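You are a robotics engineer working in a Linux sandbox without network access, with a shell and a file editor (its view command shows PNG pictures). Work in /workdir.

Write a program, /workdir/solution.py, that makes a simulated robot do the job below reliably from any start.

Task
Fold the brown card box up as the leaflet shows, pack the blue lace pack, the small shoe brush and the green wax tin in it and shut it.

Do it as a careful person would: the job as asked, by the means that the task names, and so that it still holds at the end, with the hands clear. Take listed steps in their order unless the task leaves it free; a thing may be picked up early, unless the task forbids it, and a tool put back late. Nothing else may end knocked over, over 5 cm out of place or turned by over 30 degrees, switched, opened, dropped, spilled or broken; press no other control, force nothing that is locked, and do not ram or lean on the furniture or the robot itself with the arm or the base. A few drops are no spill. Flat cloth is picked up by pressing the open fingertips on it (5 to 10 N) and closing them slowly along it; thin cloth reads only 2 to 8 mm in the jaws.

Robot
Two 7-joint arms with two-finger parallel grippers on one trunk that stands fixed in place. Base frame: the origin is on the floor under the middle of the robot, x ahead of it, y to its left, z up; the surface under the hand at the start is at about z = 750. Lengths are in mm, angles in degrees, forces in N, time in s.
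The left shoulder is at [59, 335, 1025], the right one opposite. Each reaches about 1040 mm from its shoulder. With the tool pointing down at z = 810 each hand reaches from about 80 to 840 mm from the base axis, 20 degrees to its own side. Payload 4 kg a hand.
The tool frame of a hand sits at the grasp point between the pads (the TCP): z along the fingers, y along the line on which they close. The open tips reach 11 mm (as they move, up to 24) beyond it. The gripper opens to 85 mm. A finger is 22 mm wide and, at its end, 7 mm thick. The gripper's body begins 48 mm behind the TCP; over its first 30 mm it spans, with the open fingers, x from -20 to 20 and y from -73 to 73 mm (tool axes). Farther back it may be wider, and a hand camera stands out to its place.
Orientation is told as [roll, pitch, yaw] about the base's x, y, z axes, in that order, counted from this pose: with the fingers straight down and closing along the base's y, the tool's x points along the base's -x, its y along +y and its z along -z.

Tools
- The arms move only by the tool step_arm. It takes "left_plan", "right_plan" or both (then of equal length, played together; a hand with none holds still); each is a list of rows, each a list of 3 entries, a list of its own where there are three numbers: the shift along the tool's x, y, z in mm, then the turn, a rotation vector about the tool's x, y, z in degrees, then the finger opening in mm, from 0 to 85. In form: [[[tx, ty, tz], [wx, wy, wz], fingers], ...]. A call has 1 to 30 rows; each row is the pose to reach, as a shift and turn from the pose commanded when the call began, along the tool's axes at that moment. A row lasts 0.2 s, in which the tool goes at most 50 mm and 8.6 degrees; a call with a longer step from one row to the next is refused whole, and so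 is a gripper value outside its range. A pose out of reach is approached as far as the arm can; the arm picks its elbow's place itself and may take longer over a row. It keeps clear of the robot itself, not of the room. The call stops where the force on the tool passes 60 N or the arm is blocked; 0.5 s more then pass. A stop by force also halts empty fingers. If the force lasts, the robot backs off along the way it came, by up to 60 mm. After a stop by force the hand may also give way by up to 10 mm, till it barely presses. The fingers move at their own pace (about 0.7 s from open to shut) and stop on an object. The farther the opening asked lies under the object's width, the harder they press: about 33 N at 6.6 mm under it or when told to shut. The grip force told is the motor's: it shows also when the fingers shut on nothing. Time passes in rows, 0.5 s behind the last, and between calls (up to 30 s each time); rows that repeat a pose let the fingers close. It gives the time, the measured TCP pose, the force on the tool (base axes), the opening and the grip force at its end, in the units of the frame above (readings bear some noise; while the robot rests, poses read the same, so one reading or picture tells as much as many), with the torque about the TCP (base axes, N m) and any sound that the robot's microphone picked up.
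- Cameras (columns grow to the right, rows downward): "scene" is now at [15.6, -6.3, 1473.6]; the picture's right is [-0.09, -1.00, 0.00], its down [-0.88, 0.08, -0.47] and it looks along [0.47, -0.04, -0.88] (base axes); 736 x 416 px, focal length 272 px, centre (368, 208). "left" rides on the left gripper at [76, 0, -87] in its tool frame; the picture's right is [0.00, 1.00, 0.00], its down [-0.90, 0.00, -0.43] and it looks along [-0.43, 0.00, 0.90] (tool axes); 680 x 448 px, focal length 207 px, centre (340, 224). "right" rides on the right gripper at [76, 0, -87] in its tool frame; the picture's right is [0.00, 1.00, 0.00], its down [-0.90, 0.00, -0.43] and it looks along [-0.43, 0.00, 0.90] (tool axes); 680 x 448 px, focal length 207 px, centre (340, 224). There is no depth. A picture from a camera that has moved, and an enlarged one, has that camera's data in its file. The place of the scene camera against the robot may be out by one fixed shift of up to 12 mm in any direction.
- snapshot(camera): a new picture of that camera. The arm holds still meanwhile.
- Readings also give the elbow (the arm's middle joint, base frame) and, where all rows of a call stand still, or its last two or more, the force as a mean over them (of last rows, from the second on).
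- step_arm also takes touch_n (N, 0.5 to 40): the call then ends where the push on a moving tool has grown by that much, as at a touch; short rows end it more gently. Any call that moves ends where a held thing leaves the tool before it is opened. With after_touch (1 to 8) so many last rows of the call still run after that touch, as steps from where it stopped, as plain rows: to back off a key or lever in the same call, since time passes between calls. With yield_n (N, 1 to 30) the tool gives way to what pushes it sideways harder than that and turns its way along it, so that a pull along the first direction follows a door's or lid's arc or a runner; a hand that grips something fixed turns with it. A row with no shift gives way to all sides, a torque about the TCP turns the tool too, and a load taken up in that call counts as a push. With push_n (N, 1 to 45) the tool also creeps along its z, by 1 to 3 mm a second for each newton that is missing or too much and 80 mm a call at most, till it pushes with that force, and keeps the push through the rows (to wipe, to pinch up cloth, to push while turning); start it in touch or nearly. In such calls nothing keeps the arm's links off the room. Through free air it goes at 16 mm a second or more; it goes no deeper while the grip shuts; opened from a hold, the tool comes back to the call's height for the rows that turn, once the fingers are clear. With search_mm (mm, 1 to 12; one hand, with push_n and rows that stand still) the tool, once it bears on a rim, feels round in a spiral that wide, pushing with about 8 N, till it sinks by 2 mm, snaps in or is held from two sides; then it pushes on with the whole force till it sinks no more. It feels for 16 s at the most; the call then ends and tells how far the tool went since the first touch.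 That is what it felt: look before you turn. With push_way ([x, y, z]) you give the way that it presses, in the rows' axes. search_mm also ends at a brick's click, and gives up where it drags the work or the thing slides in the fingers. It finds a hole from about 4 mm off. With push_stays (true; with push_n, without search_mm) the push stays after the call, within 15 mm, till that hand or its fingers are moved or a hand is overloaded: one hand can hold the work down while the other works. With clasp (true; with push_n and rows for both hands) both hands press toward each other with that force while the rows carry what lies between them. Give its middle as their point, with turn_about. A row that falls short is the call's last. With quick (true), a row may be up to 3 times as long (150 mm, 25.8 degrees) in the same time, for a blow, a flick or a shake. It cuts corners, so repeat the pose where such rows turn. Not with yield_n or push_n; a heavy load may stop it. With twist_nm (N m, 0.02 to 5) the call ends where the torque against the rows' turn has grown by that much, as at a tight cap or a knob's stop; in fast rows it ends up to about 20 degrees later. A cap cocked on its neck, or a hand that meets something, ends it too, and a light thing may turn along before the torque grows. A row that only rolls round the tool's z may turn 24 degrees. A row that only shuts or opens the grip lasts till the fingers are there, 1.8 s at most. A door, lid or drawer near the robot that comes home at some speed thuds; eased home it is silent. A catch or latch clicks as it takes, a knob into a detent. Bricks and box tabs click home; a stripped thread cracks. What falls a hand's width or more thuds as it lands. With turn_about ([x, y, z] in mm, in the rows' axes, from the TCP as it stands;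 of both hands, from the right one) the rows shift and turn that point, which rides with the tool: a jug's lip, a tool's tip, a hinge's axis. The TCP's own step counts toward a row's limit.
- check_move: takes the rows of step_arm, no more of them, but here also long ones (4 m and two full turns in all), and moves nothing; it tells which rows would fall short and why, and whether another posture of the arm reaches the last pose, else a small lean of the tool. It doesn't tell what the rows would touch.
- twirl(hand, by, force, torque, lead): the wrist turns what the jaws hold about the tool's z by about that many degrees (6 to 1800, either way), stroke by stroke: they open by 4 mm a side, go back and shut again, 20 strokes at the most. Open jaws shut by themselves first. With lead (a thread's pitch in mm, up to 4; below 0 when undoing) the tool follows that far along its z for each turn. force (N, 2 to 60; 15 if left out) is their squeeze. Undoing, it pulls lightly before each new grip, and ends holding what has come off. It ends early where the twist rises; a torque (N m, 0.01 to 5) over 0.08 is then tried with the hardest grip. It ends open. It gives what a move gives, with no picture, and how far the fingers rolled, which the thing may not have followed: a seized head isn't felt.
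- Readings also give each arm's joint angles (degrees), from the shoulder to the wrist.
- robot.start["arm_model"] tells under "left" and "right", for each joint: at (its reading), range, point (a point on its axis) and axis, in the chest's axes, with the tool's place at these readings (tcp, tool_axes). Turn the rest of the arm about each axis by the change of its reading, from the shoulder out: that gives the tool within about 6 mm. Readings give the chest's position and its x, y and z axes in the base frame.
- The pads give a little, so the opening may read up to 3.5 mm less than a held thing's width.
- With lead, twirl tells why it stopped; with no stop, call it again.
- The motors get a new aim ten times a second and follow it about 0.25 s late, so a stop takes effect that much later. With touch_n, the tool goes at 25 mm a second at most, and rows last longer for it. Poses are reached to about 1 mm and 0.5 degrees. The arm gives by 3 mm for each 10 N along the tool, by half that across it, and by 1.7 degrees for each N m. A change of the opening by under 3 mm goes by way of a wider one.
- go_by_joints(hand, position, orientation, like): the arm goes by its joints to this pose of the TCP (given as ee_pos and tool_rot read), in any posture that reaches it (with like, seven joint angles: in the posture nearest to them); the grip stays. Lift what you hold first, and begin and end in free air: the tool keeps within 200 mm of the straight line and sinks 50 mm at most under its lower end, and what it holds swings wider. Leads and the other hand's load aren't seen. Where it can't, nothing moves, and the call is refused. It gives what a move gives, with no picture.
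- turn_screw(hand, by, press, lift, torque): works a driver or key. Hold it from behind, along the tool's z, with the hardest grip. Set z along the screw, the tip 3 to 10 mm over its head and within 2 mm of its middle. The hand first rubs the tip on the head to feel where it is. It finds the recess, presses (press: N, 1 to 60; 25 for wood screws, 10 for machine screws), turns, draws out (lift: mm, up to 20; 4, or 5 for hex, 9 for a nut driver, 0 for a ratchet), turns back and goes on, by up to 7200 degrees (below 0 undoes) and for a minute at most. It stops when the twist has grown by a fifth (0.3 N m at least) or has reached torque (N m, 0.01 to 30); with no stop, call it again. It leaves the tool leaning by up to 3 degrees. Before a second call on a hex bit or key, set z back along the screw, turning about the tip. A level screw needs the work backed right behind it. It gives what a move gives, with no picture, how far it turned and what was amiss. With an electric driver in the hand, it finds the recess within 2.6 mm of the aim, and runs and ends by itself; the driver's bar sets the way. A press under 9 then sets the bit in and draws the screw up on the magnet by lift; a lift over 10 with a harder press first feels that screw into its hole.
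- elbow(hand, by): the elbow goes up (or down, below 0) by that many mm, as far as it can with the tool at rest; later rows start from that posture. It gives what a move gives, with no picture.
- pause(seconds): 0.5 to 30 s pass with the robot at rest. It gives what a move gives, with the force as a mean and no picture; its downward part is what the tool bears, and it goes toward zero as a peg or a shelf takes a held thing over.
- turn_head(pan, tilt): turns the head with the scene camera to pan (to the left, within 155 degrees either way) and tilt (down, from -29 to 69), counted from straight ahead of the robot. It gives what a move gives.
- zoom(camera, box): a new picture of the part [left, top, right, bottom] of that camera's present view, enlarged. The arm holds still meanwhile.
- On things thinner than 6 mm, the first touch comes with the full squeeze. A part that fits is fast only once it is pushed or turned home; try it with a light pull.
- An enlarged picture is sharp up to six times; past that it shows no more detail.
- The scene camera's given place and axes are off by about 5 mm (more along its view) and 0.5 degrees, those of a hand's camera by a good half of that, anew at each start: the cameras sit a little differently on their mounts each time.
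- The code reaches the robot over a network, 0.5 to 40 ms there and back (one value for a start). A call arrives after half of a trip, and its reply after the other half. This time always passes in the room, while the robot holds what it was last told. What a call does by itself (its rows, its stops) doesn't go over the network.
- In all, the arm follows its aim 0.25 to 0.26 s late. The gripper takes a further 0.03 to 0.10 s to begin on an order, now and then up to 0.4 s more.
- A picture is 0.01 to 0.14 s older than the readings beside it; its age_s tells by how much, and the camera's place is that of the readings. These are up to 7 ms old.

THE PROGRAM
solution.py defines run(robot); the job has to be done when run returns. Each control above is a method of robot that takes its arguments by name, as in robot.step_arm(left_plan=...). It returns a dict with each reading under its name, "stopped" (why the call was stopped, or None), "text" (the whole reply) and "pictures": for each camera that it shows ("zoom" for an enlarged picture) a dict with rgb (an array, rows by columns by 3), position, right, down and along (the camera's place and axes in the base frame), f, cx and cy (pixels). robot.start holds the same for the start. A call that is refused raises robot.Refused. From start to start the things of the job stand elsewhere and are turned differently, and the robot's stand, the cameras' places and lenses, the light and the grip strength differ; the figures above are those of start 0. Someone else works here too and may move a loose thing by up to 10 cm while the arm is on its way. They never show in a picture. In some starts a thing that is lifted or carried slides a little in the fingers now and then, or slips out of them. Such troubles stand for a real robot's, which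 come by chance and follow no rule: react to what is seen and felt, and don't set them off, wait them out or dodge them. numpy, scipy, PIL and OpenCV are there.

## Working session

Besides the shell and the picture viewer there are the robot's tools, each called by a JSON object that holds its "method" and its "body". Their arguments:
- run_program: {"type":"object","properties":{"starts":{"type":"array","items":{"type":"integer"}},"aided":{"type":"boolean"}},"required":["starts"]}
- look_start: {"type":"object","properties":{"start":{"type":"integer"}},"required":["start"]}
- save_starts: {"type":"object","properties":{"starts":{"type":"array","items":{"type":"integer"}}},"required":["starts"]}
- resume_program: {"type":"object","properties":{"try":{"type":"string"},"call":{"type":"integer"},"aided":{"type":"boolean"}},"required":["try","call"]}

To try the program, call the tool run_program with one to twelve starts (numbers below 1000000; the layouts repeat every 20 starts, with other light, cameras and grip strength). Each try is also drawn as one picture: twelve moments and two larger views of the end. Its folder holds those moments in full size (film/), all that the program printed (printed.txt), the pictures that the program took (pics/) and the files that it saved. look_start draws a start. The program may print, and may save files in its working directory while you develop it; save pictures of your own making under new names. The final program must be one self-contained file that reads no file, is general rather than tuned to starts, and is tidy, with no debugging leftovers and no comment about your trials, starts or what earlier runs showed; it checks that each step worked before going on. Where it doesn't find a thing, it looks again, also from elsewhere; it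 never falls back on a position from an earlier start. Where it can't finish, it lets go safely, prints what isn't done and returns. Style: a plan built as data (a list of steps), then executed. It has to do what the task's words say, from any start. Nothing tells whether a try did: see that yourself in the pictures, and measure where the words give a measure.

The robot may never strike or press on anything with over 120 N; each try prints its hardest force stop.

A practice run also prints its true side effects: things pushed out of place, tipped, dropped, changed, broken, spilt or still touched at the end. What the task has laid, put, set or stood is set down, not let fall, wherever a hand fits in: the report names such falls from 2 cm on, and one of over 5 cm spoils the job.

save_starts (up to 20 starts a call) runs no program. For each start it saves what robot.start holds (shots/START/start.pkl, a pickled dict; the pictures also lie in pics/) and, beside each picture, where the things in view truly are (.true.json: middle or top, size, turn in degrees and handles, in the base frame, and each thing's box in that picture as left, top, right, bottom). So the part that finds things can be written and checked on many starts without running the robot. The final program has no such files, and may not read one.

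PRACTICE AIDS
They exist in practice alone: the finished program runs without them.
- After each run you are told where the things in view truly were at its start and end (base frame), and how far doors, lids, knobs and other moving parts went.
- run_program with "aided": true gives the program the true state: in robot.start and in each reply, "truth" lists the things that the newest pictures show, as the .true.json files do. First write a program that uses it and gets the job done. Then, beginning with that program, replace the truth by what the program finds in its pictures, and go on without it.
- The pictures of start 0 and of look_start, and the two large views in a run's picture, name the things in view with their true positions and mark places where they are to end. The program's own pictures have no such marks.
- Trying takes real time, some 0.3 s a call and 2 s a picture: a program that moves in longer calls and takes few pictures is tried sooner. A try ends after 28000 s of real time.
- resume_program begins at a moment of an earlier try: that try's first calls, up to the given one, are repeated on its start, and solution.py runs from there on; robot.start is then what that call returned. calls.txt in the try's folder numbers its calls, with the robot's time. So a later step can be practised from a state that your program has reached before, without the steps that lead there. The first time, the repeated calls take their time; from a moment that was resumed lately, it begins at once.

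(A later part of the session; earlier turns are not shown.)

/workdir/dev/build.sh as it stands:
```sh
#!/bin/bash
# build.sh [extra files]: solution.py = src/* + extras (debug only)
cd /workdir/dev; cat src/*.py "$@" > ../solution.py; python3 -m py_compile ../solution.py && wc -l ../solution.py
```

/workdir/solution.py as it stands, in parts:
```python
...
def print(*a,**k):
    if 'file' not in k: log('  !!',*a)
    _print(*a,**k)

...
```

```bash
cd /workdir/dev; sed -n 1,450p src/e_steps.py
```

```text
# ---------------------------------------------------------------------------------- holds

SLOT_AXES = leaning(-90, 35, 270)
SLOT_LINE = 71.0


def at_slots(b, z, width):
    """The right hand with the lower corners of its pads over the two slots."""
    return pose((0, b, z), SLOT_AXES, width, fingertip(max(width, 58), x=-11))


def leave_slots(job, hand):
    loose = job.aimed(hand).opened(66)
    job.go(**{hand: [loose, loose.backed(1), loose.backed(1), loose.backed(6).shifted(z=8)]},
           step=4)
    job.go(**{hand: loose.backed(20).shifted(z=40)})


def grip_slots(job):
    """The right hand pinches the strip of floor between the slots, to lift the blank by it."""
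    for nudge in (0, 1.5, -1.5):
        for _ in range(3):
            job.hover('right', at_slots(SLOT_LINE, 60, 72))
            fit = fit_box([job.eyes.snapshot('right')], job.box, job.folds)
            if fit.agreement > 0.75 and fit.place.distance(job.box) < 8:
                job.box = fit.place
                break
            job.park('right')
            job.look()
        b = SLOT_LINE + nudge
        job.hover('right', at_slots(b, 8, 72))
        job.go(right=at_slots(b, -4, 72), step=2, touch=3)
        job.go(right=[at_slots(b, 0, width) for width in (68, 63, 58, 50)], rest=3)
        if 56 < job.arms.width('right') < 61:
            job.go(right=at_slots(b, 0.8, 50))
            job.hold('right', 'slots', leave_slots, least_width=54)
            return
        leave_slots(job, 'right')
    raise Trouble('the fingers do not catch in the slots')


def at_side(angle, width, out=0.0):
    """The right hand across the far side, near its crease."""
    c, s = cos_sin(angle)
    rising = vec(c, 0, s)
    body = math.cos(math.radians(25)) * rising - math.sin(math.radians(25)) * Y
    return pose(vec(86.5, -35, 1.5) + 15 * rising + out * body, pointing(-body, Y), width)


def leave_side(job, hand):
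    held = job.aimed(hand)
    job.go(**{hand: [held.opened(10), held.opened(20), held.opened(20).backed(80)]})


def grip_side(job):
    job.take_stance(RIGHT_FOR_SIDES)
    job.hover('right', [at_side(82, 34, out=90), at_side(82, 34, out=55)])
    job.go(right=at_side(82, 34), step=20, rest=1)
    job.go(right=[at_side(82, width) for width in (24, 14, 0)], rest=2)
    job.hold('right', 'side', leave_side, least_width=1.5)
    if not 1.5 < job.arms.width('right') < 6:
        raise Trouble('the far side is not between the fingers')


def at_wall(width, z=12.0):
    """The left hand across the finished front wall."""
    return pose((-6, 73.3, z), leaning(180), width)


def leave_wall(job, hand):
    loose = job.aimed(hand).opened(28)
    job.go(**{hand: [loose, loose, loose.backed(75)]}, step=25)


def grip_wall(job):
    job.take_stance(LEFT_FOR_WALLS)
    job.hover('left', at_wall(30, z=67))
    job.go(left=[at_wall(30), at_wall(18), at_wall(0)], step=20, rest=2)
    job.hold('left', 'wall', leave_wall, least_width=6)
    if not 6 < job.arms.width('left') < 14:
        raise Trouble('the front wall is not between the fingers')


def leave_floor(job, hand):
    job.go(**{hand: [job.aimed(hand).shifted(z=z) for z in (13, 105)]})


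def press_floor(job, hand):
    """A hand holds the box down on its floor with shut fingers."""
    b, axes = (-35, SLOT_AXES) if hand == 'right' else (50, leaning(0, 15, 90))

    def over(gap):
        return bearing_on(vec(0, b, CARD), UP, axes, gap)

    job.release(hand)
    job.hover(hand, [over(90), over(14), over(4)])
    job.go(**{hand: over(-10 if hand == 'right' else -12)}, step=4)
    job.hold(hand, 'floor', leave_floor)
    if job.arms.force(hand)[2] < 8:
        raise Trouble('the fingers do not bear on the floor')


GRIPS = {'slots': ('right', grip_slots, 6), 'side': ('right', grip_side, 0),
         'wall': ('left', grip_wall, 0)}


def bring_box(job, goal, grip, near_enough=6):
    """Takes hold of the box in the given way, unless it is held so, and brings it to the goal."""
    hand, take, lift = GRIPS[grip]
    if job.holding(hand) != grip:
        job.release(hand)
        take(job)
    if job.box.distance(goal) < near_enough and abs(job.box.turn_to(goal)) < near_enough / 3:
        return
    held = at_wall(0) if grip == 'wall' else job.aimed(hand)
    way = [held.shifted(z=lift).in_base(place).in_frame(goal)
           for place in [job.box] + job.clearest_path(goal)]
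    job.arms.go(goal, **{hand: way + [held]}, step=18, turn=3.5)
    job.box = goal
    job.look()
    if job.box.distance(goal) > 12 or abs(job.box.turn_to(goal)) > 5:
        raise Trouble('the box did not follow the hand')


def keep_in_place(job, goal, grip):
    """Looks at the box, and brings it back if it has got far from where there is room to work."""
    job.park(*HANDS)
    job.look()
    if job.box.distance(goal) > 25 or abs(job.box.turn_to(goal)) > 9:
        bring_box(job, goal, grip)
        job.park(*HANDS)
        job.look()


# ---------------------------------------------------------------------------------- surveying

def survey(job):
    """Finds the blank, the leaflet and the loose things."""
    job.arms.swing('right', pose((420, -380, 190), leaning(-90, 10, 270)).in_base(ROOM),
                   RIGHT_FOR_SIDES.joints)
    job.stances['right'] = RIGHT_FOR_SIDES
    job.arms.swing('left', lookout(20).in_base(ROOM), (0, 20, -15, 95, 5, 68, 150))
    job.stances['left'] = LEFT_FOR_SIDES
    job.eyes.face_table()
    job.leaflet = leaflet_foot(job.eyes.overview)
    job.box = find_blank(job)
    job.see_loose_things()


def lookout(yaw):
    """Where the left hand hides nothing from the scene camera."""
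    return pose((400, 350, 250), leaning(yaw))


def find_blank(job):
    """Searches the table for the flat blank, with the scene camera and then with a hand's."""
    for post in (None, (380, -120, 260), (420, 40, 260)):
        if post:
            job.arms.go(ROOM, right=pose(post, leaning(0), 85))
        view = job.eyes.snapshot('right' if post else 'scene')
        guess = search_box(view, FLAT, Place(420, -70, 0), 240, range(-90, 91, 4))
        if not post:
            view = job.eyes.zoom_on_box(guess, FLAT, margin=40)
        fit = fit_box([view], guess, FLAT, cameras=[view.camera], reaches=(25, 14, 7, 3))
        if fit.agreement > 0.7:
            return fit.place
    raise Trouble('the blank is not to be seen')


def calibrate(job):
    """Learns how the cameras sit, from pictures of the blank with the hand turned both ways."""
    eyes = job.eyes
    job.park('right')
    job.box = find_blank(job)
    job.park('right')
    views = [eyes.zoom_on_box(job.box, FLAT)]
    x, y = min(job.box.x, 470), job.box.y - 70
    for way in ([(30, 0)], [(0, -90), (-30, -180)]):
        job.arms.go(ROOM, right=[pose((x + ahead, y, 190), leaning(yaw), 85) for ahead, yaw in way],
                    step=45, rest=1)
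        views.append(eyes.snapshot('right'))
    job.hover('right', at_slots(SLOT_LINE, 60, 72))
    views.append(eyes.snapshot('right'))
    before, after = (fit_box([view], job.box, FLAT)
                     for view in (views[0], eyes.zoom_on_box(job.box, FLAT)))
    if after.agreement < 0.6 or after.place.distance(before.place) > 3:
        raise Trouble('the blank has moved')
    fit = fit_box(views, job.box, FLAT, cameras=[eyes.cameras['scene'], eyes.cameras['right']],
                  reaches=(25, 14, 7, 3, 2))
    if fit.agreement < 0.75:
        raise Trouble('the cameras do not agree')
    job.box = fit.place
    job.leaflet = leaflet_foot(eyes.overview)


# ---------------------------------------------------------------------------------- sides and ears

def sides_place(job, raising=None):
    """Room for the work on the sides, or for the hand that gets under one of them."""
    return job.work_place(ahead={FAR: 215, NEAR: 168, None: 180}[raising], beside=250)


def ramp(s, lean, skew):
    """Axes of the left hand with its fingers' narrow face as a ramp under a side, and its foot."""
    (c, sine), (ck, sk) = cos_sin(lean), cos_sin(skew)
    face = vec(-s * c, 0, sine)
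    return pointing(-vec(s * sine * ck, sk, c * ck), s * face), (11 * s, 0, SHUT_TIP[2])


def raise_side(job, s):
    """The right hand tips the blank so that the left gets under a side's rim and raises it."""
    job.park('left')
    bring_box(job, sides_place(job, s), 'slots')
    held = job.aimed('right')
    lean = 27
    axes, foot = ramp(s, lean, 32 if s == FAR else 8)
    pivot = vec(-s * (88 if job.folds[SIDE[-s]] >= 12 else 134.5), 0, 0)
    full_tip = math.degrees(math.asin(33 / (145 + abs(pivot[0]))))

    def under(angle, tip=0.0, out=0.0):
        (c, sine), (cr, sr) = cos_sin(angle), cos_sin(max(angle, 90 - lean))
        point = vec(s * (86.5 + 1.5 * sine + 48 * c - 18 * cr + out), 52,
                    1.5 - 1.5 * c + 48 * sine - 18 * sr)
        return pose(pivot + turned(Y, -s * tip) @ (point - pivot), axes, 0, foot)

    job.go(left=under(0, full_tip, out=20).shifted(b=60, z=90),
           right=held.swung(Y, -s * full_tip, pivot))
    job.hover('left', under(0, full_tip, out=16).shifted(z=30))
    job.go(left=[under(0, full_tip, out=14), under(0, full_tip, out=2)], step=20, rest=1)
    angles = (4, 8, 12, 16, 20, 25, 30, 35, 40, 45, 52, 60, 68, 76, 84, 92, 100)
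    tips = np.interp(angles, (0, 38), (full_tip, 0))
    job.go(left=[under(angle, tip, out=-3) for angle, tip in zip(angles, tips)],
           right=[held.swung(Y, -s * tip, pivot).shifted(z=-6 * min(1, angle / 45))
                  for angle, tip in zip(angles, tips)], rest=4)
    job.go(left=[under(80), under(60), under(45), under(45, out=18),
                 under(45, out=28).shifted(b=40, z=90)], step=25)
    job.go(left=LEFT_FOR_SIDES.waiting, right=held, step=45)


def side_raised(job, s):
    job.park('left')
    job.look({SIDE[s]: (0, 60)})
    job.expect(12, SIDE[s])


def over_bend(job, s):
    """The left hand lays a side far over the floor and holds it there, so that it takes a set."""
    axes, _ = ramp(s, 20, 30) if s == FAR else ramp(s, 18, 12)

    def on(angle, gap=0.0):
        c, sine = cos_sin(angle)
        radius = np.interp(angle, (90, 135), (22, 34))
        point = vec(s * (86.5 + radius * c), 38 if s == FAR else 30, 1.5 + radius * sine)
        return bearing_on(point, vec(s * sine, 0, -c), axes, gap + CARD / 2)

    job.hover('left', [on(90, 44).shifted(b=40, z=90), on(90, 40).shifted(z=25)])
    job.go(left=on(90, 38))
    job.go(left=[on(angle) for angle in (90, *np.linspace(100, 165, 9))], step=12)
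    job.arms.pause(6)
    job.go(left=[*map(on, (140, 120, 105, 90)), on(90, 14), on(90, 20).shifted(z=80)], step=20)
    job.go(left=pose((0, 130, 110), leaning()))


def stand_sides(job):
    if job.holding('right') == 'slots':
        bring_box(job, sides_place(job), 'slots')
    keep_in_place(job, sides_place(job), 'slots')
    press_floor(job, 'right')
    for s in (FAR, NEAR):
        if job.folds[SIDE[s]] < 77:
            over_bend(job, s)


def sides_stand(job):
    job.park(*HANDS)
    job.look({**dict.fromkeys(SIDE.values(), (40, 110)), **dict.fromkeys(EAR.values(), (-56, 10))})
    job.expect(77, *SIDE.values())


Sweep = namedtuple('Sweep', 'radius heights angle seconds enough')
SWEEPS = {FRONT: Sweep(43, (12, 32, 32), 160, 2, 70), BACK: Sweep(38, (12, 24, 14), 164, 4, 86)}


def fold_ear(job, hand, s, end):
    """A hand sweeps an ear in, well past square, since it springs back by half.

    The fingers rise as they go, which keeps the ear's tip from digging into the card below.
    """
    sweep = SWEEPS[end]
    c, sine = cos_sin(88)
    rising, inward, onward = vec(s * c, 0, sine), vec(-s * sine, 0, c), end * Y
    axes = leaning(0 if end == FRONT else -5, 8, 40 * end)

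    def on(angle, gap=0.0):
        c, sine = cos_sin(angle)
        point = (vec(s * 86.5, 74 * end, 1.5) + sweep.radius * (c * onward + sine * inward)
                 + np.interp(angle, (0, 90, 150), sweep.heights) * rising)
        return bearing_on(point, sine * onward - c * inward, axes, gap + CARD / 2)

    start = min(-20, job.folds[EAR[s, end]] - 2)
    job.hover(hand, on(start, 14).shifted(z=80))
    job.go(**{hand: on(start, 12)})
    job.go_gently(12, **{hand: [on(angle) for angle in np.linspace(start, sweep.angle, 15)]})
    job.arms.pause(sweep.seconds)
    job.go(**{hand: [*map(on, np.linspace(140, 62, 5)), on(62, 4).shifted(z=70),
                     pose((0, 130 * end, 105), axes)]})


def fold_ears(job, end):
    worker, holder = ('left', 'right') if end == FRONT else ('right', 'left')
    keep_in_place(job, sides_place(job), 'side')
    press_floor(job, holder)
    job.go(**{worker: pose((0, 140 * end, 130), leaning(0 if end == FRONT else -30))}, step=45)
    for s in (NEAR, FAR):
        if job.folds[EAR[s, end]] < SWEEPS[end].enough:
            fold_ear(job, worker, s, end)


def ears_in(job, end):
    job.park(*HANDS)
    job.look({EAR[s, end]: (-56, 120) for s in (NEAR, FAR)})
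    job.expect(SWEEPS[end].enough, EAR[NEAR, end], EAR[FAR, end])


# ---------------------------------------------------------------------------------- the walls

def under_end(end, length, angle, a=0.0, out=0.0):
    """Shut fingers, leaning outward, under the rim of a strip that turns about a wall's crease."""
    (c, s), (cr, sr) = cos_sin(angle), cos_sin(max(angle, 50))
    point = (a, end * (76.5 + 1.5 * s + length * c - 16 * cr + out),
             1.5 - 1.5 * c + length * s - 16 * sr)
    return pose(point, leaning(180, 40, 90 * end), 0, (0, 6.5 * end, SHUT_TIP[2]))


def rolling(angle, a, width=None):
    """One finger behind the upright front wall, the other on the inner wall as it comes over."""
    lean = np.interp(angle, (0, 60, 110, 150), (35, 27, 20, 0))
    (c, s), (ct, st) = cos_sin(angle), cos_sin(min(97, 0.85 * angle))
    radius = np.interp(angle, (60, 120), (33, 42))
    b, z = vec(76.5, 49.3) + 7 * vec(-st, ct) + radius * vec(-s, c) + 1.5 * vec(c, s)
    thickness = 6.5 * np.clip((80 + lean - angle) / 20, 0, 1)
    if width is None:
        width = min(52, (80 - b) / cos_sin(lean)[0] - thickness)
    return pose((a, b, z), leaning(180, lean, 90), width,
                fingertip(width, y=width / 2 + thickness))


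def pinching(gap, width, lean=0.0, z=8.0):
    """The outer finger on the front wall's foot and the inner one a gap away."""
    return pose((0, 78, z), leaning(180, lean, 90), width, fingertip(gap, y=-gap / 2))


def raise_front(job):
    """The right hand lifts the box by its far side, and the left raises the front strip."""
    def lifted(angle):
        return 23 * max(0, 1 - angle / 20)

    def holding(angle):
        share = lifted(angle) / 23
        return (at_side(89 - 5 * share, 0).swung(X, 4.2 * share, vec(0, -306, 0))
                .shifted(z=6 * share - 4))

    def room(a):
        beside = [abs(point[0] - a) for point in map(job.box.from_base, job.loose_points())
                  if point[1] < 250]
        return min([35] + beside)

    a = max((50, 20, -10, -40), key=room)
    job.hover('left', under_end(FRONT, 105, 0, a, out=40).shifted(z=110))
    job.go(left=[under_end(FRONT, 105, 0, a, out=25).shifted(z=60),
                 under_end(FRONT, 105, 0, a, out=18).shifted(z=23)], right=holding(0), step=15)
    angles = (0, 4, 8, 12, 16, 20, 25, 30, 38, 46, 54, 62, 70, 78)
    job.go(left=[under_end(FRONT, 105, angle, a).shifted(z=lifted(angle)) for angle in angles],
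           right=[holding(angle) for angle in angles])


def start_roll(job):
    """With the strip upright, the fingers part and bend it inward over the wall's top."""
    job.go(left=[rolling(0, 30, width=20)] + [rolling(angle, 20) for angle in (10, 20, 30)])
    job.go(left=[rolling(angle, 10) for angle in range(40, 91, 10)])


def catch_roll(job):
    """Takes a strip that is already rolled, and may have sprung back, between the fingers."""
    def beside(b):
        return pose((0, b, 25), leaning(180, 50, 90), 60, fingertip(60, y=-30))

    job.hover('left', beside(135).shifted(z=60))
    job.go(left=[beside(135), beside(80), rolling(90, 0)], step=15)


def finish_roll(job):
    """Rolls the inner wall down and pinches it upright; rocking frees its tabs from the floor."""
    arms = job.arms
    job.go(left=[rolling(angle, 0) for angle in (100, 110, 120, 130, 140, 146, 152)])
    for gap in (26, 22, 18, 14, 10):
        job.go(left=pinching(max(gap, arms.width('left') - 5), gap - 5), rest=1)
    for _ in range(3):
        for lean in (4, 8, 12, 0):
            job.go(left=pinching(arms.width('left'), 0, lean), rest=1)
        if arms.width('left') < 10.5:
            break
    job.go(left=pinching(10, 26), rest=2)
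    job.go(left=pinching(10, 26, z=75), step=20)


def press_tabs(job):
    """Presses on the wall's top; if only one tab clicks into its slot, over each of them too."""
    for a in (0, 40, -40):
        above = pose((a, 71.5, 66), leaning(180))
        job.go(left=above, rest=3)
        job.go(left=above.shifted(z=-27), step=4, rest=2)
        job.go(left=above, step=15)
        if job.arms.clicks != 1:
            return


def build_front(job):
    job.take_stance(LEFT_FOR_WALLS)
    job.park(*HANDS)
    job.look()
    bring_box(job, sides_place(job), 'side', near_enough=25)
    opening = (raise_front, start_roll) if job.folds['front wall'] < 20 else (catch_roll,)
    for stage in (*opening, finish_roll, press_tabs):
        stage(job)


def front_locked(job):
    job.park(*HANDS)
    if job.arms.clicks < 2:
        job.look({'front wall': (0, 100), 'wall top': (0, 90), 'inner wall': (0, 110)})
        raise Trouble('the tabs did not click')
    job.folds.update({'front wall': 90, 'wall top': 87, 'inner wall': 93,
                      **dict.fromkeys([*SIDE.values(), EAR[FAR, FRONT], EAR[NEAR, FRONT]], 90)})
    job.look()


def lid_place(job, s=FAR):
    """Room for the work on the lid; the near wing is reached better with the box farther off."""
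    if s == NEAR:
        return job.work_place(105, 135, (-130, -70), x_most=480, yaw=4)
    return job.work_place(157, 135, (-130, -70))


def raise_back(job):
    """The left hand tips the box by its front wall, and the right raises the back wall and lid."""
    def holding(angle):
        share = max(0, 1 - angle / 12)
```

```bash
cd /workdir/dev; sed -n 451,880p src/e_steps.py; cat debug.py
```

```text
        return at_wall(0).swung(X, -5.5 * share, vec(0, 78, 0)).shifted(z=5 * share - 4)

    def under(angle, out=0.0):
        return under_end(BACK, 229, angle, out=out).shifted(z=23 * max(0, 1 - angle / 12))

    job.park('right')
    bring_box(job, lid_place(job), 'wall')
    job.take_stance(RIGHT_FOR_LID)
    job.hover('right', under(0, out=25).shifted(z=67))
    job.go(left=holding(0), right=[under(0, out=25).shifted(z=37), under(0, out=20)], step=20)
    angles = (0, 3, 6, 9, 12, 16, 22, 30, 40, 50, 60, 70, 80, 88, 96, 104)
    job.go(left=[holding(angle) for angle in angles], right=[under(angle) for angle in angles],
           step=45)
    job.arms.pause(2)
    job.go(right=[*map(under, (90, 75, 60, 48)), under(48, out=25),
                  under(48, out=25).shifted(z=70)])
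    job.folds['lid'] = 3.0


def back_raised(job):
    job.park('right')
    job.look({'back wall': (0, 90)})
    job.expect(25, 'back wall')


# ---------------------------------------------------------------------------------- wings and flap

def lid_frame(lid):
    """The lid's crease, the way up along it and its inward normal, given both angles behind it."""
    (c, s), (cl, sl) = cos_sin(lid[0]), cos_sin(lid[0] + lid[1])
    return vec(0, -76.5 - 47.7 * c, 1.5 + 47.7 * s), vec(0, -cl, sl), vec(0, sl, cl)


def lid_at_rest(job):
    return vec(job.folds['back wall'], job.folds['lid'])


def wing_crease(s, lid):
    """A point on a wing's crease, or with s = 0 the flap's; the ways out, in and along it."""
    hinge, up, inward = lid_frame(lid)
    if s:
        return hinge + 82.5 * s * X + 103 * up, s * X, inward, up
    return hinge + 30 * X + 143.1 * up, up, inward, X


def forking(s, lid, angle, width, out=0.0):
    """The right hand with a wing or the flap between its fingers."""
    crease, outward, inward, along = wing_crease(s, lid)
    (c, sine), (ct, st) = cos_sin(angle), cos_sin(12 if s else 74)
    rim = c * outward + sine * inward
    body = ct * along + st * rim
    return pose(crease + (23 if s else 16) * rim + out * body,
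                pointing(-body, s * rim if s else along), width, fingertip(width))


def squeezing(s, lid, angle, out=0.0, back=0.0):
    """One finger behind the lid, the other on the wing, round the outside of their crease."""
    crease, outward, inward, along = wing_crease(s, lid)
    c, sine = cos_sin(angle)
    across, ahead = 28 * c + 1.5 * sine, 28 * sine - 1.5 * c
    body = math.cos(math.radians(18)) * along + math.sin(math.radians(18)) * outward
    on_wing = crease + across * outward + ahead * inward
    on_lid = crease + min(-14, across) * outward - 1.5 * inward
    on_lid += along * ((on_wing - on_lid) @ body) / (along @ body)
    gap = np.linalg.norm(on_wing - on_lid)
    side = np.cross(on_lid - on_wing, body)
    open_way = (across - min(-14, across)) * inward - (ahead + 1.5) * outward
    return pose((on_wing + on_lid) / 2 + out * body - back * inward,
                pointing(-body, -s * np.sign(side @ open_way) * side), gap,
                fingertip(gap, x=-11 * s))


def bend_in(job, s):
    """Takes a wing or the flap between the fingers and turns it in past square."""
    rest = lid_at_rest(job)
    raised = vec(74, 6) if s else vec(24, 0)

    def lid(share):
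        return rest + min(1, share) * (raised - rest)

    job.hover('right', forking(s, rest, 0, 70, out=100 if s else 60))
    job.go(right=forking(s, rest, 0, 70), step=25)
    job.go(right=[forking(s, rest, 0, width) for width in (50, 30, 15, 0)], rest=1)
    if not 1.5 < job.arms.width('right') < 6:
        raise Trouble('the card is not between the fingers')
    job.go(right=[forking(s, lid(angle / 60), angle, 0) for angle in range(7, 106, 7)], rest=3)
    job.go(right=[forking(s, lid((angle - 56) / 49), angle, 0) for angle in range(98, 55, -7)])
    job.go(right=[forking(s, rest, 56, width) for width in (12, 24)], rest=1)
    job.go(right=forking(s, rest, 56, 24, out=95 if s else 50))
    job.folds[WING[s] if s else 'flap'] = 52.0


def squeeze_wing(job, s):
    """Squeezes a bent wing flat onto the raised lid, so that it stays square."""
    rest, raised = lid_at_rest(job), vec(88, 6)
    rising = [rest + share * (raised - rest) for share in np.linspace(0, 1, 6)]
    start = min(65, job.folds[WING[s]] - 17)
    job.hover('right', squeezing(s, rest, start, out=100, back=25))
    job.go(right=squeezing(s, rest, start, back=25))
    job.go(right=[squeezing(s, lid, start) for lid in rising], step=20)
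    for angles in (np.linspace(start, 80, 6), (90, 100, 110), (122, 134, 145, 157, 165, 150)):
        job.go(right=[squeezing(s, raised, angle) for angle in angles])
    job.go(right=[squeezing(s, raised, 158), squeezing(s, raised, 168).opened(0)])
    job.arms.pause(1)
    job.go(right=[squeezing(s, raised, angle) for angle in (150, 135, 120, 105, 90, 80)])
    job.go(right=[squeezing(s, lid, 80) for lid in rising[-2::-1]]
           + [squeezing(s, rest, 80, back=12), squeezing(s, rest, 80, out=100, back=12)])


def hold_for_lid(job, s):
    job.park('right')
    job.look()
    bring_box(job, lid_place(job, s), 'wall', near_enough=12)
    job.go(left=at_wall(0, z=5))


def fold_wing(job, s):
    hold_for_lid(job, s)
    if job.folds[WING[s]] < 30:
        bend_in(job, s)
    squeeze_wing(job, s)


def wing_in(job, s):
    job.park('right')
    job.look({WING[s]: (-30 if job.folds[WING[s]] < 30 else 30, 130)})
    job.expect(86 if s == FAR else 88, WING[s])


def fold_flap(job):
    hold_for_lid(job, FAR)
    bend_in(job, 0)


def flap_in(job):
    job.park('right')
    job.look({'flap': (-30, 120)})
    job.expect(35, 'flap')


# ---------------------------------------------------------------------------------- packing

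def over_item(item, place, bottom, width):
    """The left hand round an item whose underside is at that height."""
    return pose((place.x, place.y, bottom + 9), leaning(place.yaw), width, fingertip(item.width))


def grip_yaw(job, item, place):
    """Across a long item; for the tin, the way that leaves the fingers most room."""
    if item is not TIN:
        return 180 + wrap(place.yaw, 180)
    others = np.vstack([job.box.to_base(at_height(RIMS['floor'][0], 0)),
                        at_height(job.leaflet, TABLE), *job.loose_points(but=item)])

    def room(yaw):
        fingers = place._replace(yaw=yaw).to_base([(0, -45, 0), (0, 45, 0)])
        return min(40, np.linalg.norm(others[:, None] - fingers, axis=2).min())

    return max((180, 160, 200, 135, 225, 110, 250, 90), key=room)


def seek(job, item):
    """Where an item lies and on what height: first by the scene camera, then by the hand's."""
    job.arms.go(ROOM, left=lookout(180), step=45)
    job.look()
    job.see_loose_things()
    if item in job.loose:
        return job.loose[item], 0.0
    packed = job.see_packed(item)
    if item in packed:
        return Place(*job.box.to_base((*packed[item][:2], 0))[:2],
                     job.box.yaw + packed[item].yaw), CARD
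    for post in ((330, 260, 230), (520, 260, 230), (job.box.x - 60, job.box.y + 130, 230)):
        job.arms.go(ROOM, left=pose(post, leaning(180), 85), step=45)
        score, place = find_item(job.eyes.snapshot('left'), item, 0, *TABLE_AREA)
        if score > item.sure:
            return place, 0.0
    raise Trouble(f'the {item.name} is not to be seen')


def pick_up(job, item):
    """Grips the item where it lies; returns that place and the height of its underside."""
    arms = job.arms
    place, ground = seek(job, item)
    opening = item.width + (14 if job.box.distance(place) < 160 else 26)
    for _ in range(3):
        place = place._replace(yaw=grip_yaw(job, item, place))
        arms.go(ROOM, left=over_item(item, place, 100, opening), step=45, rest=1)
        arms.settle('left')
        centre = vec(place.x, place.y)
        reach = 25 if ground else 125
        score, seen = find_item(job.eyes.snapshot('left'), item, ground,
                                centre - reach, centre + reach)
        if score < (0.25 if ground else 0.7 * item.sure):
            raise Trouble(f'the {item.name} is no longer there')
        moved, place = seen.distance(place) > 15, seen._replace(
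            yaw=place.yaw + (0 if item is TIN else wrap(seen.yaw - place.yaw, 180)))
        if not moved:
            break
    arms.go(ROOM, left=over_item(item, place, 55 if ground else 30, opening))
    if arms.go(ROOM, left=over_item(item, place, ground, opening), step=5, touch=6):
        raise Trouble(f'the fingers met something on the way down to the {item.name}')
    arms.go(ROOM, left=[over_item(item, place, ground, width) for width in (item.width + 8, 0)],
            rest=2)
    if all(abs(arms.width('left') - size + 1) > 4 for size in (item.width, item.height)):
        raise Trouble(f'the {item.name} is not between the fingers')
    arms.least_width['left'] = arms.width('left') - 5
    return place, ground


def set_down(job, item, place, ground):
    """Lowers the held item till it touches; lets go only if that is on the ground meant."""
    arms = job.arms
    arms.go(ROOM, left=over_item(item, place, ground - 4, 0), step=5, touch=5)
    now = arms.aim['left'].in_frame(ROOM)
    if now.point[2] - over_item(item, place, ground, 0).point[2] > 14:
        return False
    del arms.least_width['left']
    loose = now.opened(arms.width('left') + 10)
    arms.go(ROOM, left=loose, rest=2)
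    arms.go(ROOM, left=[loose.shifted(z=25), loose.shifted(z=110)], step=25)
    return True


def pack(job, item):
    """Carries an item low to the box, lifts it over the front wall and sets it down inside."""
    job.take_stance(LEFT_FOR_WALLS)
    job.park('right')
    job.release('left')
    source, ground = pick_up(job, item)

    def beside_box(b):
        return Place(*job.box.to_base((item.spot.x, b, 0))[:2], 180 + job.box.yaw)

    def held(place, bottom):
        return over_item(item, place, bottom, 0)

    spot = beside_box(item.spot.y)
    clear = source._replace(x=min(source.x, job.leaflet_at(spot.y, source.y + 60) - 90))
    if job.box.sees(source).y > 135:
        way = [held(source, 30), held(clear, 30), held(beside_box(135), 30),
               held(beside_box(125), 64), held(spot, 64)]
    else:
        way = [held(source, 64), held(clear, 64), held(spot, 64)]
    job.arms.go(ROOM, left=way)
    if not set_down(job, item, spot, CARD):
        job.arms.go(ROOM, left=way[::-1])
        set_down(job, item, source, ground)
        raise Trouble(f'the {item.name} met something on the way into the box')


def lies_well(item, place):
    """Clear of where the wings and the flap come in, and of the other things' spots."""
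    a, b, _ = place.to_base(at_height(footprint(item), 0)).T
    inside = np.abs(a).max() < 78 and -66 < b.min() and b.max() < 58
    return inside and (item is ITEMS[-1] or place.distance(item.spot) < 14)


def misplaced(job, items):
    job.arms.go(ROOM, left=lookout(180), step=45)
    job.look()
    seen = job.see_packed(*items)
    return [item for item in items if item not in seen or not lies_well(item, seen[item])]


def packed(job, *items):
    names = [item.name for item in misplaced(job, items)]
    if names:
        raise Trouble(f'not in place in the box: {", ".join(names)}')


def repack(job, *items):
    for item in misplaced(job, items):
        pack(job, item)


# ---------------------------------------------------------------------------------- shutting

def behind_lid(angle, radius, gap=0.0):
    """The right hand's upper finger on the lid's outside; the lower backs the back wall."""
    wall = min(90, angle - 5)
    hinge, up, inward = lid_frame((wall, angle - wall))
    point = hinge + radius * up - 1.5 * inward
    run = point[1] + 78
    lean = 55 if run < 30 or radius > 46 else math.degrees(math.acos(min(1, run / 54)))
    axes = leaning(180, lean, 270)
    bulge = (vec((0, 0, 0), (0, -6.5, 0), (0, -13, -8)) @ axes.T @ inward).max()
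    return pose(point - (gap + bulge) * inward, axes, 54, fingertip(54, y=-27))


def on_wall_top(z):
    return pose((0, 73.5, 51 + z), leaning(180, 45, 90), 0, (0, -6.5, SHUT_TIP[2]))


def on_flap(angle, fold, width, gap=0.0):
    """The left hand's lower finger on the flap's outside, and the upper one over the lid."""
    hinge, up, inward = lid_frame((90, angle - 90))
    c, s = cos_sin(fold)
    radius = np.interp(angle, (152, 163, 169), (19, 26, 20))
    point = (hinge + 143.1 * up + radius * (c * up + s * inward)
             + (1.5 + gap) * (s * up - c * inward))
    return pose(point, leaning(180, 40, 90), width, fingertip(width, y=-width / 2))


def on_lid(angle, lean=12, width=44):
    """The left hand's upper finger on top of the lid."""
    hinge, up, inward = lid_frame((90, angle - 90))
    return pose(hinge + 126 * up - 1.5 * inward, leaning(180, lean, 90), width,
                fingertip(width, y=width / 2))


def bring_lid_over(job):
    """While the left hand holds the box down, the right brings the lid over and the wings in."""
    rest = min(110, lid_at_rest(job).sum() + 1)
    job.hover('right', [behind_lid(rest, 175, gap=40), behind_lid(rest, 122, gap=12)])
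    job.hover('left', [on_wall_top(50), on_wall_top(8)])
    job.go(left=on_wall_top(-8), step=4)
    if job.arms.force('left')[2] < 5:
        raise Trouble('the fingers do not bear on the front wall')
    job.go(right=[behind_lid(angle, 122) for angle in np.linspace(rest + 5, 120, 13)])
    job.go(right=[behind_lid(120, radius) for radius in (100, 80, 60, 42)], step=20)
    job.go_gently(9, right=[behind_lid(angle, 42) for angle in (126, 132, 138, 144)])
    job.go(left=[on_wall_top(3), on_wall_top(14).backed(40), on_wall_top(80).shifted(b=50)])


def tuck_flap(job, start):
    """The left hand turns the flap in past square and leads it down behind the front wall."""
    ready = on_flap(start, job.folds['flap'] - 5, 35, gap=14)
    job.go(left=[ready.backed(30), ready])
    angles = np.linspace(start, max(start, 152), 8)
    folds = np.linspace(job.folds['flap'], 122, 8)
    job.go_gently(12, left=[on_flap(angle, fold, 35) for angle, fold in zip(angles, folds)],
                  right=[behind_lid(angle, 42) for angle in angles])
    angles = [angle for angle in (156, 160, 163, 166, 169) if angle > start]
    job.go_gently(12, left=[on_flap(angle, 122, 31 if angle < 169 else 27) for angle in angles],
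                  right=[behind_lid(angle, 42) for angle in angles])
    job.go(left=[on_lid(169, lean, width)
                 for lean, width in ((34, 28), (26, 32), (18, 38), (12, 44))])


def press_lid(job):
    angles = (172, 175, 178, 180)
    job.go_gently(15, left=[on_lid(angle) for angle in angles],
                  right=[behind_lid(angle - 1, 42) for angle in angles])
    job.arms.pause(4)
    job.go(right=[job.aimed('right').backed(distance) for distance in (5, 12, 90)], step=12)
    job.go(left=[on_lid(180).shifted(z=z) for z in (3, 10, 60)], step=8)


def shut(job):
    """Shuts the lid, from wherever it stands."""
    angle = lid_at_rest(job).sum()
    if angle < 100:
        keep_in_place(job, lid_place(job), 'wall')
    job.take_stance(LEFT_FOR_LID)
    if angle < 140:
        bring_lid_over(job)
        angle = 144
    else:
        job.hover('right', [behind_lid(min(angle - 3, 165), 42).backed(gap) for gap in (90, 10)])
    if angle < 168:
        tuck_flap(job, angle)
    else:
        job.hover('left', [on_lid(169).shifted(z=z) for z in (80, 30)])
    press_lid(job)


def stays_shut(job):
    job.park(*HANDS)
    job.arms.pause(3)
    job.look({'lid': (0, 100), 'flap': (40, 100)})
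    if lid_at_rest(job).sum() < 174:
        raise Trouble('the lid stands open')
    job.expect(75, 'flap')


# ---------------------------------------------------------------------------------- the plan

Step = namedtuple('Step', 'name act check arguments')
TRIES = 4


def make_plan():
    plan = [Step('find the blank and the things', survey, None, ()),
            Step('align the cameras', calibrate, None, ())]
    plan += [Step(f'raise the {SIDE[s]}', raise_side, side_raised, (s,)) for s in (FAR, NEAR)]
    plan += [Step('stand the sides upright', stand_sides, sides_stand, ()),
             Step('fold the front ears in', fold_ears, ears_in, (FRONT,)),
             Step('fold the back ears in', fold_ears, ears_in, (BACK,)),
             Step('roll the front wall over into its slots', build_front, front_locked, ()),
             Step('raise the back wall', raise_back, back_raised, ())]
    plan += [Step(f'fold the {WING[s]} in', fold_wing, wing_in, (s,)) for s in (FAR, NEAR)]
    plan += [Step('fold the flap in', fold_flap, flap_in, ())]
    plan += [Step(f'pack the {item.name}', pack, packed, (item,)) for item in ITEMS]
    plan += [Step('see that all three things lie in place', repack, packed, ITEMS),
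             Step('shut the lid', shut, stays_shut, ())]
    return plan


def attempt(job, step, action):
    """Tells whether the action went well; if not, the hands let go and draw back."""
    try:
        action(job, *step.arguments)
        return True
    except Trouble as trouble:
        print(f'Trying to {step.name}: {trouble}.')
    try:
        job.let_go()
    except Trouble as trouble:
        print(f'Drawing the hands back: {trouble}.')
    return False


def carry_out(job, step):
    """Tries a step until it has worked, which its check decides if it has one."""
    for _ in range(TRIES):
        done = attempt(job, step, step.act)
        if attempt(job, step, step.check) if step.check else done:
            return True
    return False


def run(robot):
    job = Job(robot)
    plan = make_plan()
    for index, step in enumerate(plan):
        if not carry_out(job, step):
            print('Not done:', '; '.join(step.name for step in plan[index:]) + '.')
            return
    print('The box is folded, packed and shut.')


# ======== development logging only ========
import sys as _sys, time as _time, traceback as _tb
_log=open('log.txt','w')
_print=print
def log(*a): _print(*a,file=_log,flush=True)
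def _f(v,n=0): return '['+' '.join('%.*f'%(n,x) for x in v)+']'
_SH={'back wall':'BW','far side':'SF','near side':'SN','far back ear':'EbF','near back ear':'EbN','far front ear':'EfF','near front ear':'EfN','front wall':'FW','wall top':'WT','inner wall':'IW','lid':'LID','flap':'FL','far wing':'WF','near wing':'WN'}
_TN={k:'brown card box '+{'flap':'lid flap','far wing':'left lid wing','near wing':'right lid wing'}.get(k,k.replace('far','left').replace('near','right')) for k in _SH}
class D: T={}; fresh={}; n=0; job=None; ey=0; fm=0; shots=False
_call=Arms.call
def _c(s,name,**k):
    D.n+=1; t0=s.reading['time']; r=_call(s,name,**k)
    if name=='go_by_joints' and r['time']-t0>9: log('     slow swing:',r['text'][:200].replace('\n',' '))
    if 'truth' in r and r.get('pictures'): D.fresh={t['name']:t for t in r['truth']}; D.T.update(D.fresh)
    if r.get('stopped'): log('     stopped:',r['stopped'][:110])
    for l in re.findall(r'heard: .*',r.get('text','')): log('     '+l)
    if name in('step_arm','go_by_joints'):
        D.ey=max(D.ey,r['left_elbow'][1]); D.fm=max(D.fm,*(np.linalg.norm(r[h+'_wrist_force']) for h in HANDS))
        b=D.job.box or ROOM; f=_sys._getframe(1)
        while f.f_code.co_name in('play','go','hover','swing','<lambda>'): f=f.f_back
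        o=''
        for h in HANDS:
            if h+'_plan' in k or k.get('hand')==h or h in D.job.holds:
                o+=' %s%s F%s w%.1f'%(h[0].upper(),_f(s.measured(h).in_frame(b).tip),_f(s.force(h)@b.axes),s.width(h))
        log('   #%d %s t=%.0f%s e%.0f'%(D.n,f.f_code.co_name,r['time'],o,r['left_elbow'][1]),(_f(r[k['hand']+'_joint angles']) if 'hand' in k else ''))
    return r
Arms.call=_c
def _true_box():
    b=D.fresh.get('brown card box')
    return b and Place(b['centre'][0],b['centre'][1],wrap(b['yaw']-180))
def _state(job,tag,names=()):
    t=_true_box(); A={k:D.fresh[v]['now'] for k,v in _TN.items() if v in D.fresh}
    log('  @%d %s box%s err%s |'%(D.n,tag,_f(job.box),t and _f(job.box.sees(t),1)),' '.join('%s=%.0f/%s'%(_SH[k],job.folds[k],'%.0f'%A[k] if k in A else '?') for k in _SH if k in names or (k in A and abs(A[k]-job.folds[k])>4)))
    import json; json.dump({'box':list(job.box),'folds':job.folds,'true':A,'truebox':t and list(t),'mount':job.eyes.cameras['scene'].mount.tolist(),'names':dict(names),'items':{i.name:D.fresh.get(i.name) for i in ITEMS}},open('look_%03d.json'%D.n,'w'))
_fit=fit_box
def fit_box(*a,**k):
    D.fit=_fit(*a,**k); c=_sys._getframe(1).f_code.co_name
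    if c!='read_box': log('     fit',c,'a%.2f'%D.fit.agreement,_f(D.fit.place,1),_true_box() and _f(D.fit.place.sees(_true_box()),1),*[_f(m.mount,1) for m in k.get('cameras',())])
    return D.fit
_look=Job.look
def _l(job,r=None):
    t=_time.process_time()
    try: _look(job,r)
    finally: _state(job,'look a%.2f %.1fs'%(D.fit.agreement,_time.process_time()-t),r or {})
Job.look=_l
_find=find_item
def find_item(view,item,*a):
    sc,p=_find(view,item,*a); t=D.T.get(item.name)
    log('     item',item.name[:5],'g%d s%.2f'%(a[0],sc),_f(p),t and _f((t['centre'][0]-p.x,t['centre'][1]-p.y,t['centre'][2]-750,wrap(t['yaw']-p.yaw,180)*(item is not TIN)))); return sc,p
Job.find_item=find_item
_co=carry_out
def carry_out(job,step):
    D.job=job; D.ey=D.fm=0; log('==',step.name,'#%d'%D.n); _dump(job,step)
    try: ok=_co(job,step)
    except Exception: log(_tb.format_exc()); raise
    log('== %s: %s t=%.0f elbow %.0f force %.0f'%('ok' if ok else 'FAILED',step.name,job.arms.reading['time'],D.ey,D.fm),'L',_f(job.arms.reading['left_joint angles']),'R',_f(job.arms.reading['right_joint angles'])); return ok
_print=print
def print(*a,**k):
    if 'file' not in k: log('  !!',*a)
    _print(*a,**k)

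_ST={'LEFT_FOR_SIDES':LEFT_FOR_SIDES,'LEFT_FOR_WALLS':LEFT_FOR_WALLS,'LEFT_FOR_LID':LEFT_FOR_LID,'RIGHT_FOR_SIDES':RIGHT_FOR_SIDES,'RIGHT_FOR_LID':RIGHT_FOR_LID}
def _dump(job,step):
    import json
    if not job.box: return
    json.dump({'step':step.name,'n':D.n,'box':list(job.box),'folds':job.folds,'loose':{i.name:list(p) for i,p in job.loose.items()},'leaflet':job.leaflet.tolist(),
      'stances':{h:[k for k,v in _ST.items() if v is st][0] for h,st in job.stances.items()},'holds':{h:[v[0],v[1].__name__] for h,v in job.holds.items()},
      'least':job.arms.least_width,'clicks':job.arms.clicks,'aim':{h:[p.point.tolist(),p.axes.tolist(),float(p.width)] for h,p in job.arms.aim.items()},
      'cams':{k:[c.mount.tolist(),c.green and [float(x) for x in c.green]] for k,c in job.eyes.cameras.items()}},open('state_%03d.json'%D.n,'w'))
def restore(robot,S):
    job=Job(robot); D.job=job; D.n=S['n']; job.box=Place(*S['box']); job.folds=S['folds']; job.loose={i:Place(*S['loose'][i.name]) for i in ITEMS if i.name in S['loose']}
    job.leaflet=np.array(S['leaflet']); job.stances={h:_ST[k] for h,k in S['stances'].items()}; job.holds={h:(v[0],globals()[v[1]]) for h,v in S['holds'].items()}
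    job.arms.least_width=S['least']; job.arms.clicks=S['clicks']; job.arms.aim={h:Pose(np.array(p[0]),np.array(p[1]),p[2]) for h,p in S['aim'].items()}
    for k,(m,g) in S['cams'].items(): job.eyes.cameras[k].mount=np.array(m); job.eyes.cameras[k].green=g and tuple(g)
    job.eyes.overview=job.eyes.snapshot('scene'); return job
def go_on(robot,S,count=99):
    job=restore(robot,S); plan=make_plan(); k=[p.name for p in plan].index(S['step'])
    for step in plan[k:k+count]:
        if not carry_out(job,step): break
    return job
```

```bash
cd /workdir/dev; ./build.sh; cd ..; awk 'length>100{print FILENAME": "FNR": "length}' solution.py; python3 -m pyflakes solution.py 2>&1 | head; grep -n "open(\|truth\|import " solution.py; python3 - <<'E'
import ast,re
src=open('/workdir/solution.py').read()
t=ast.parse(src)
names=set()
for n in ast.walk(t):
    if isinstance(n,(ast.FunctionDef,ast.ClassDef)): names.add(n.name)
for n in t.body:
    if isinstance(n,ast.Assign):
        for x in ast.walk(n.targets[0]):
            if isinstance(x,ast.Name): names.add(x.id)
for n in sorted(names):
    if len(re.findall(r'\b'+n+r'\b',src))<2: print('unused',n)
E
md5sum solution.py
```

```text
1817 ../solution.py
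python3.13: No module named pyflakes
6:import math
7:import re
8:from collections import namedtuple
10:import cv2
11:import numpy as np
12:from scipy.ndimage import map_coordinates
13:from scipy.optimize import least_squares
14:from scipy.spatial.transform import Rotation
4710d007e933a7151fe6353f410b673a  solution.py
```

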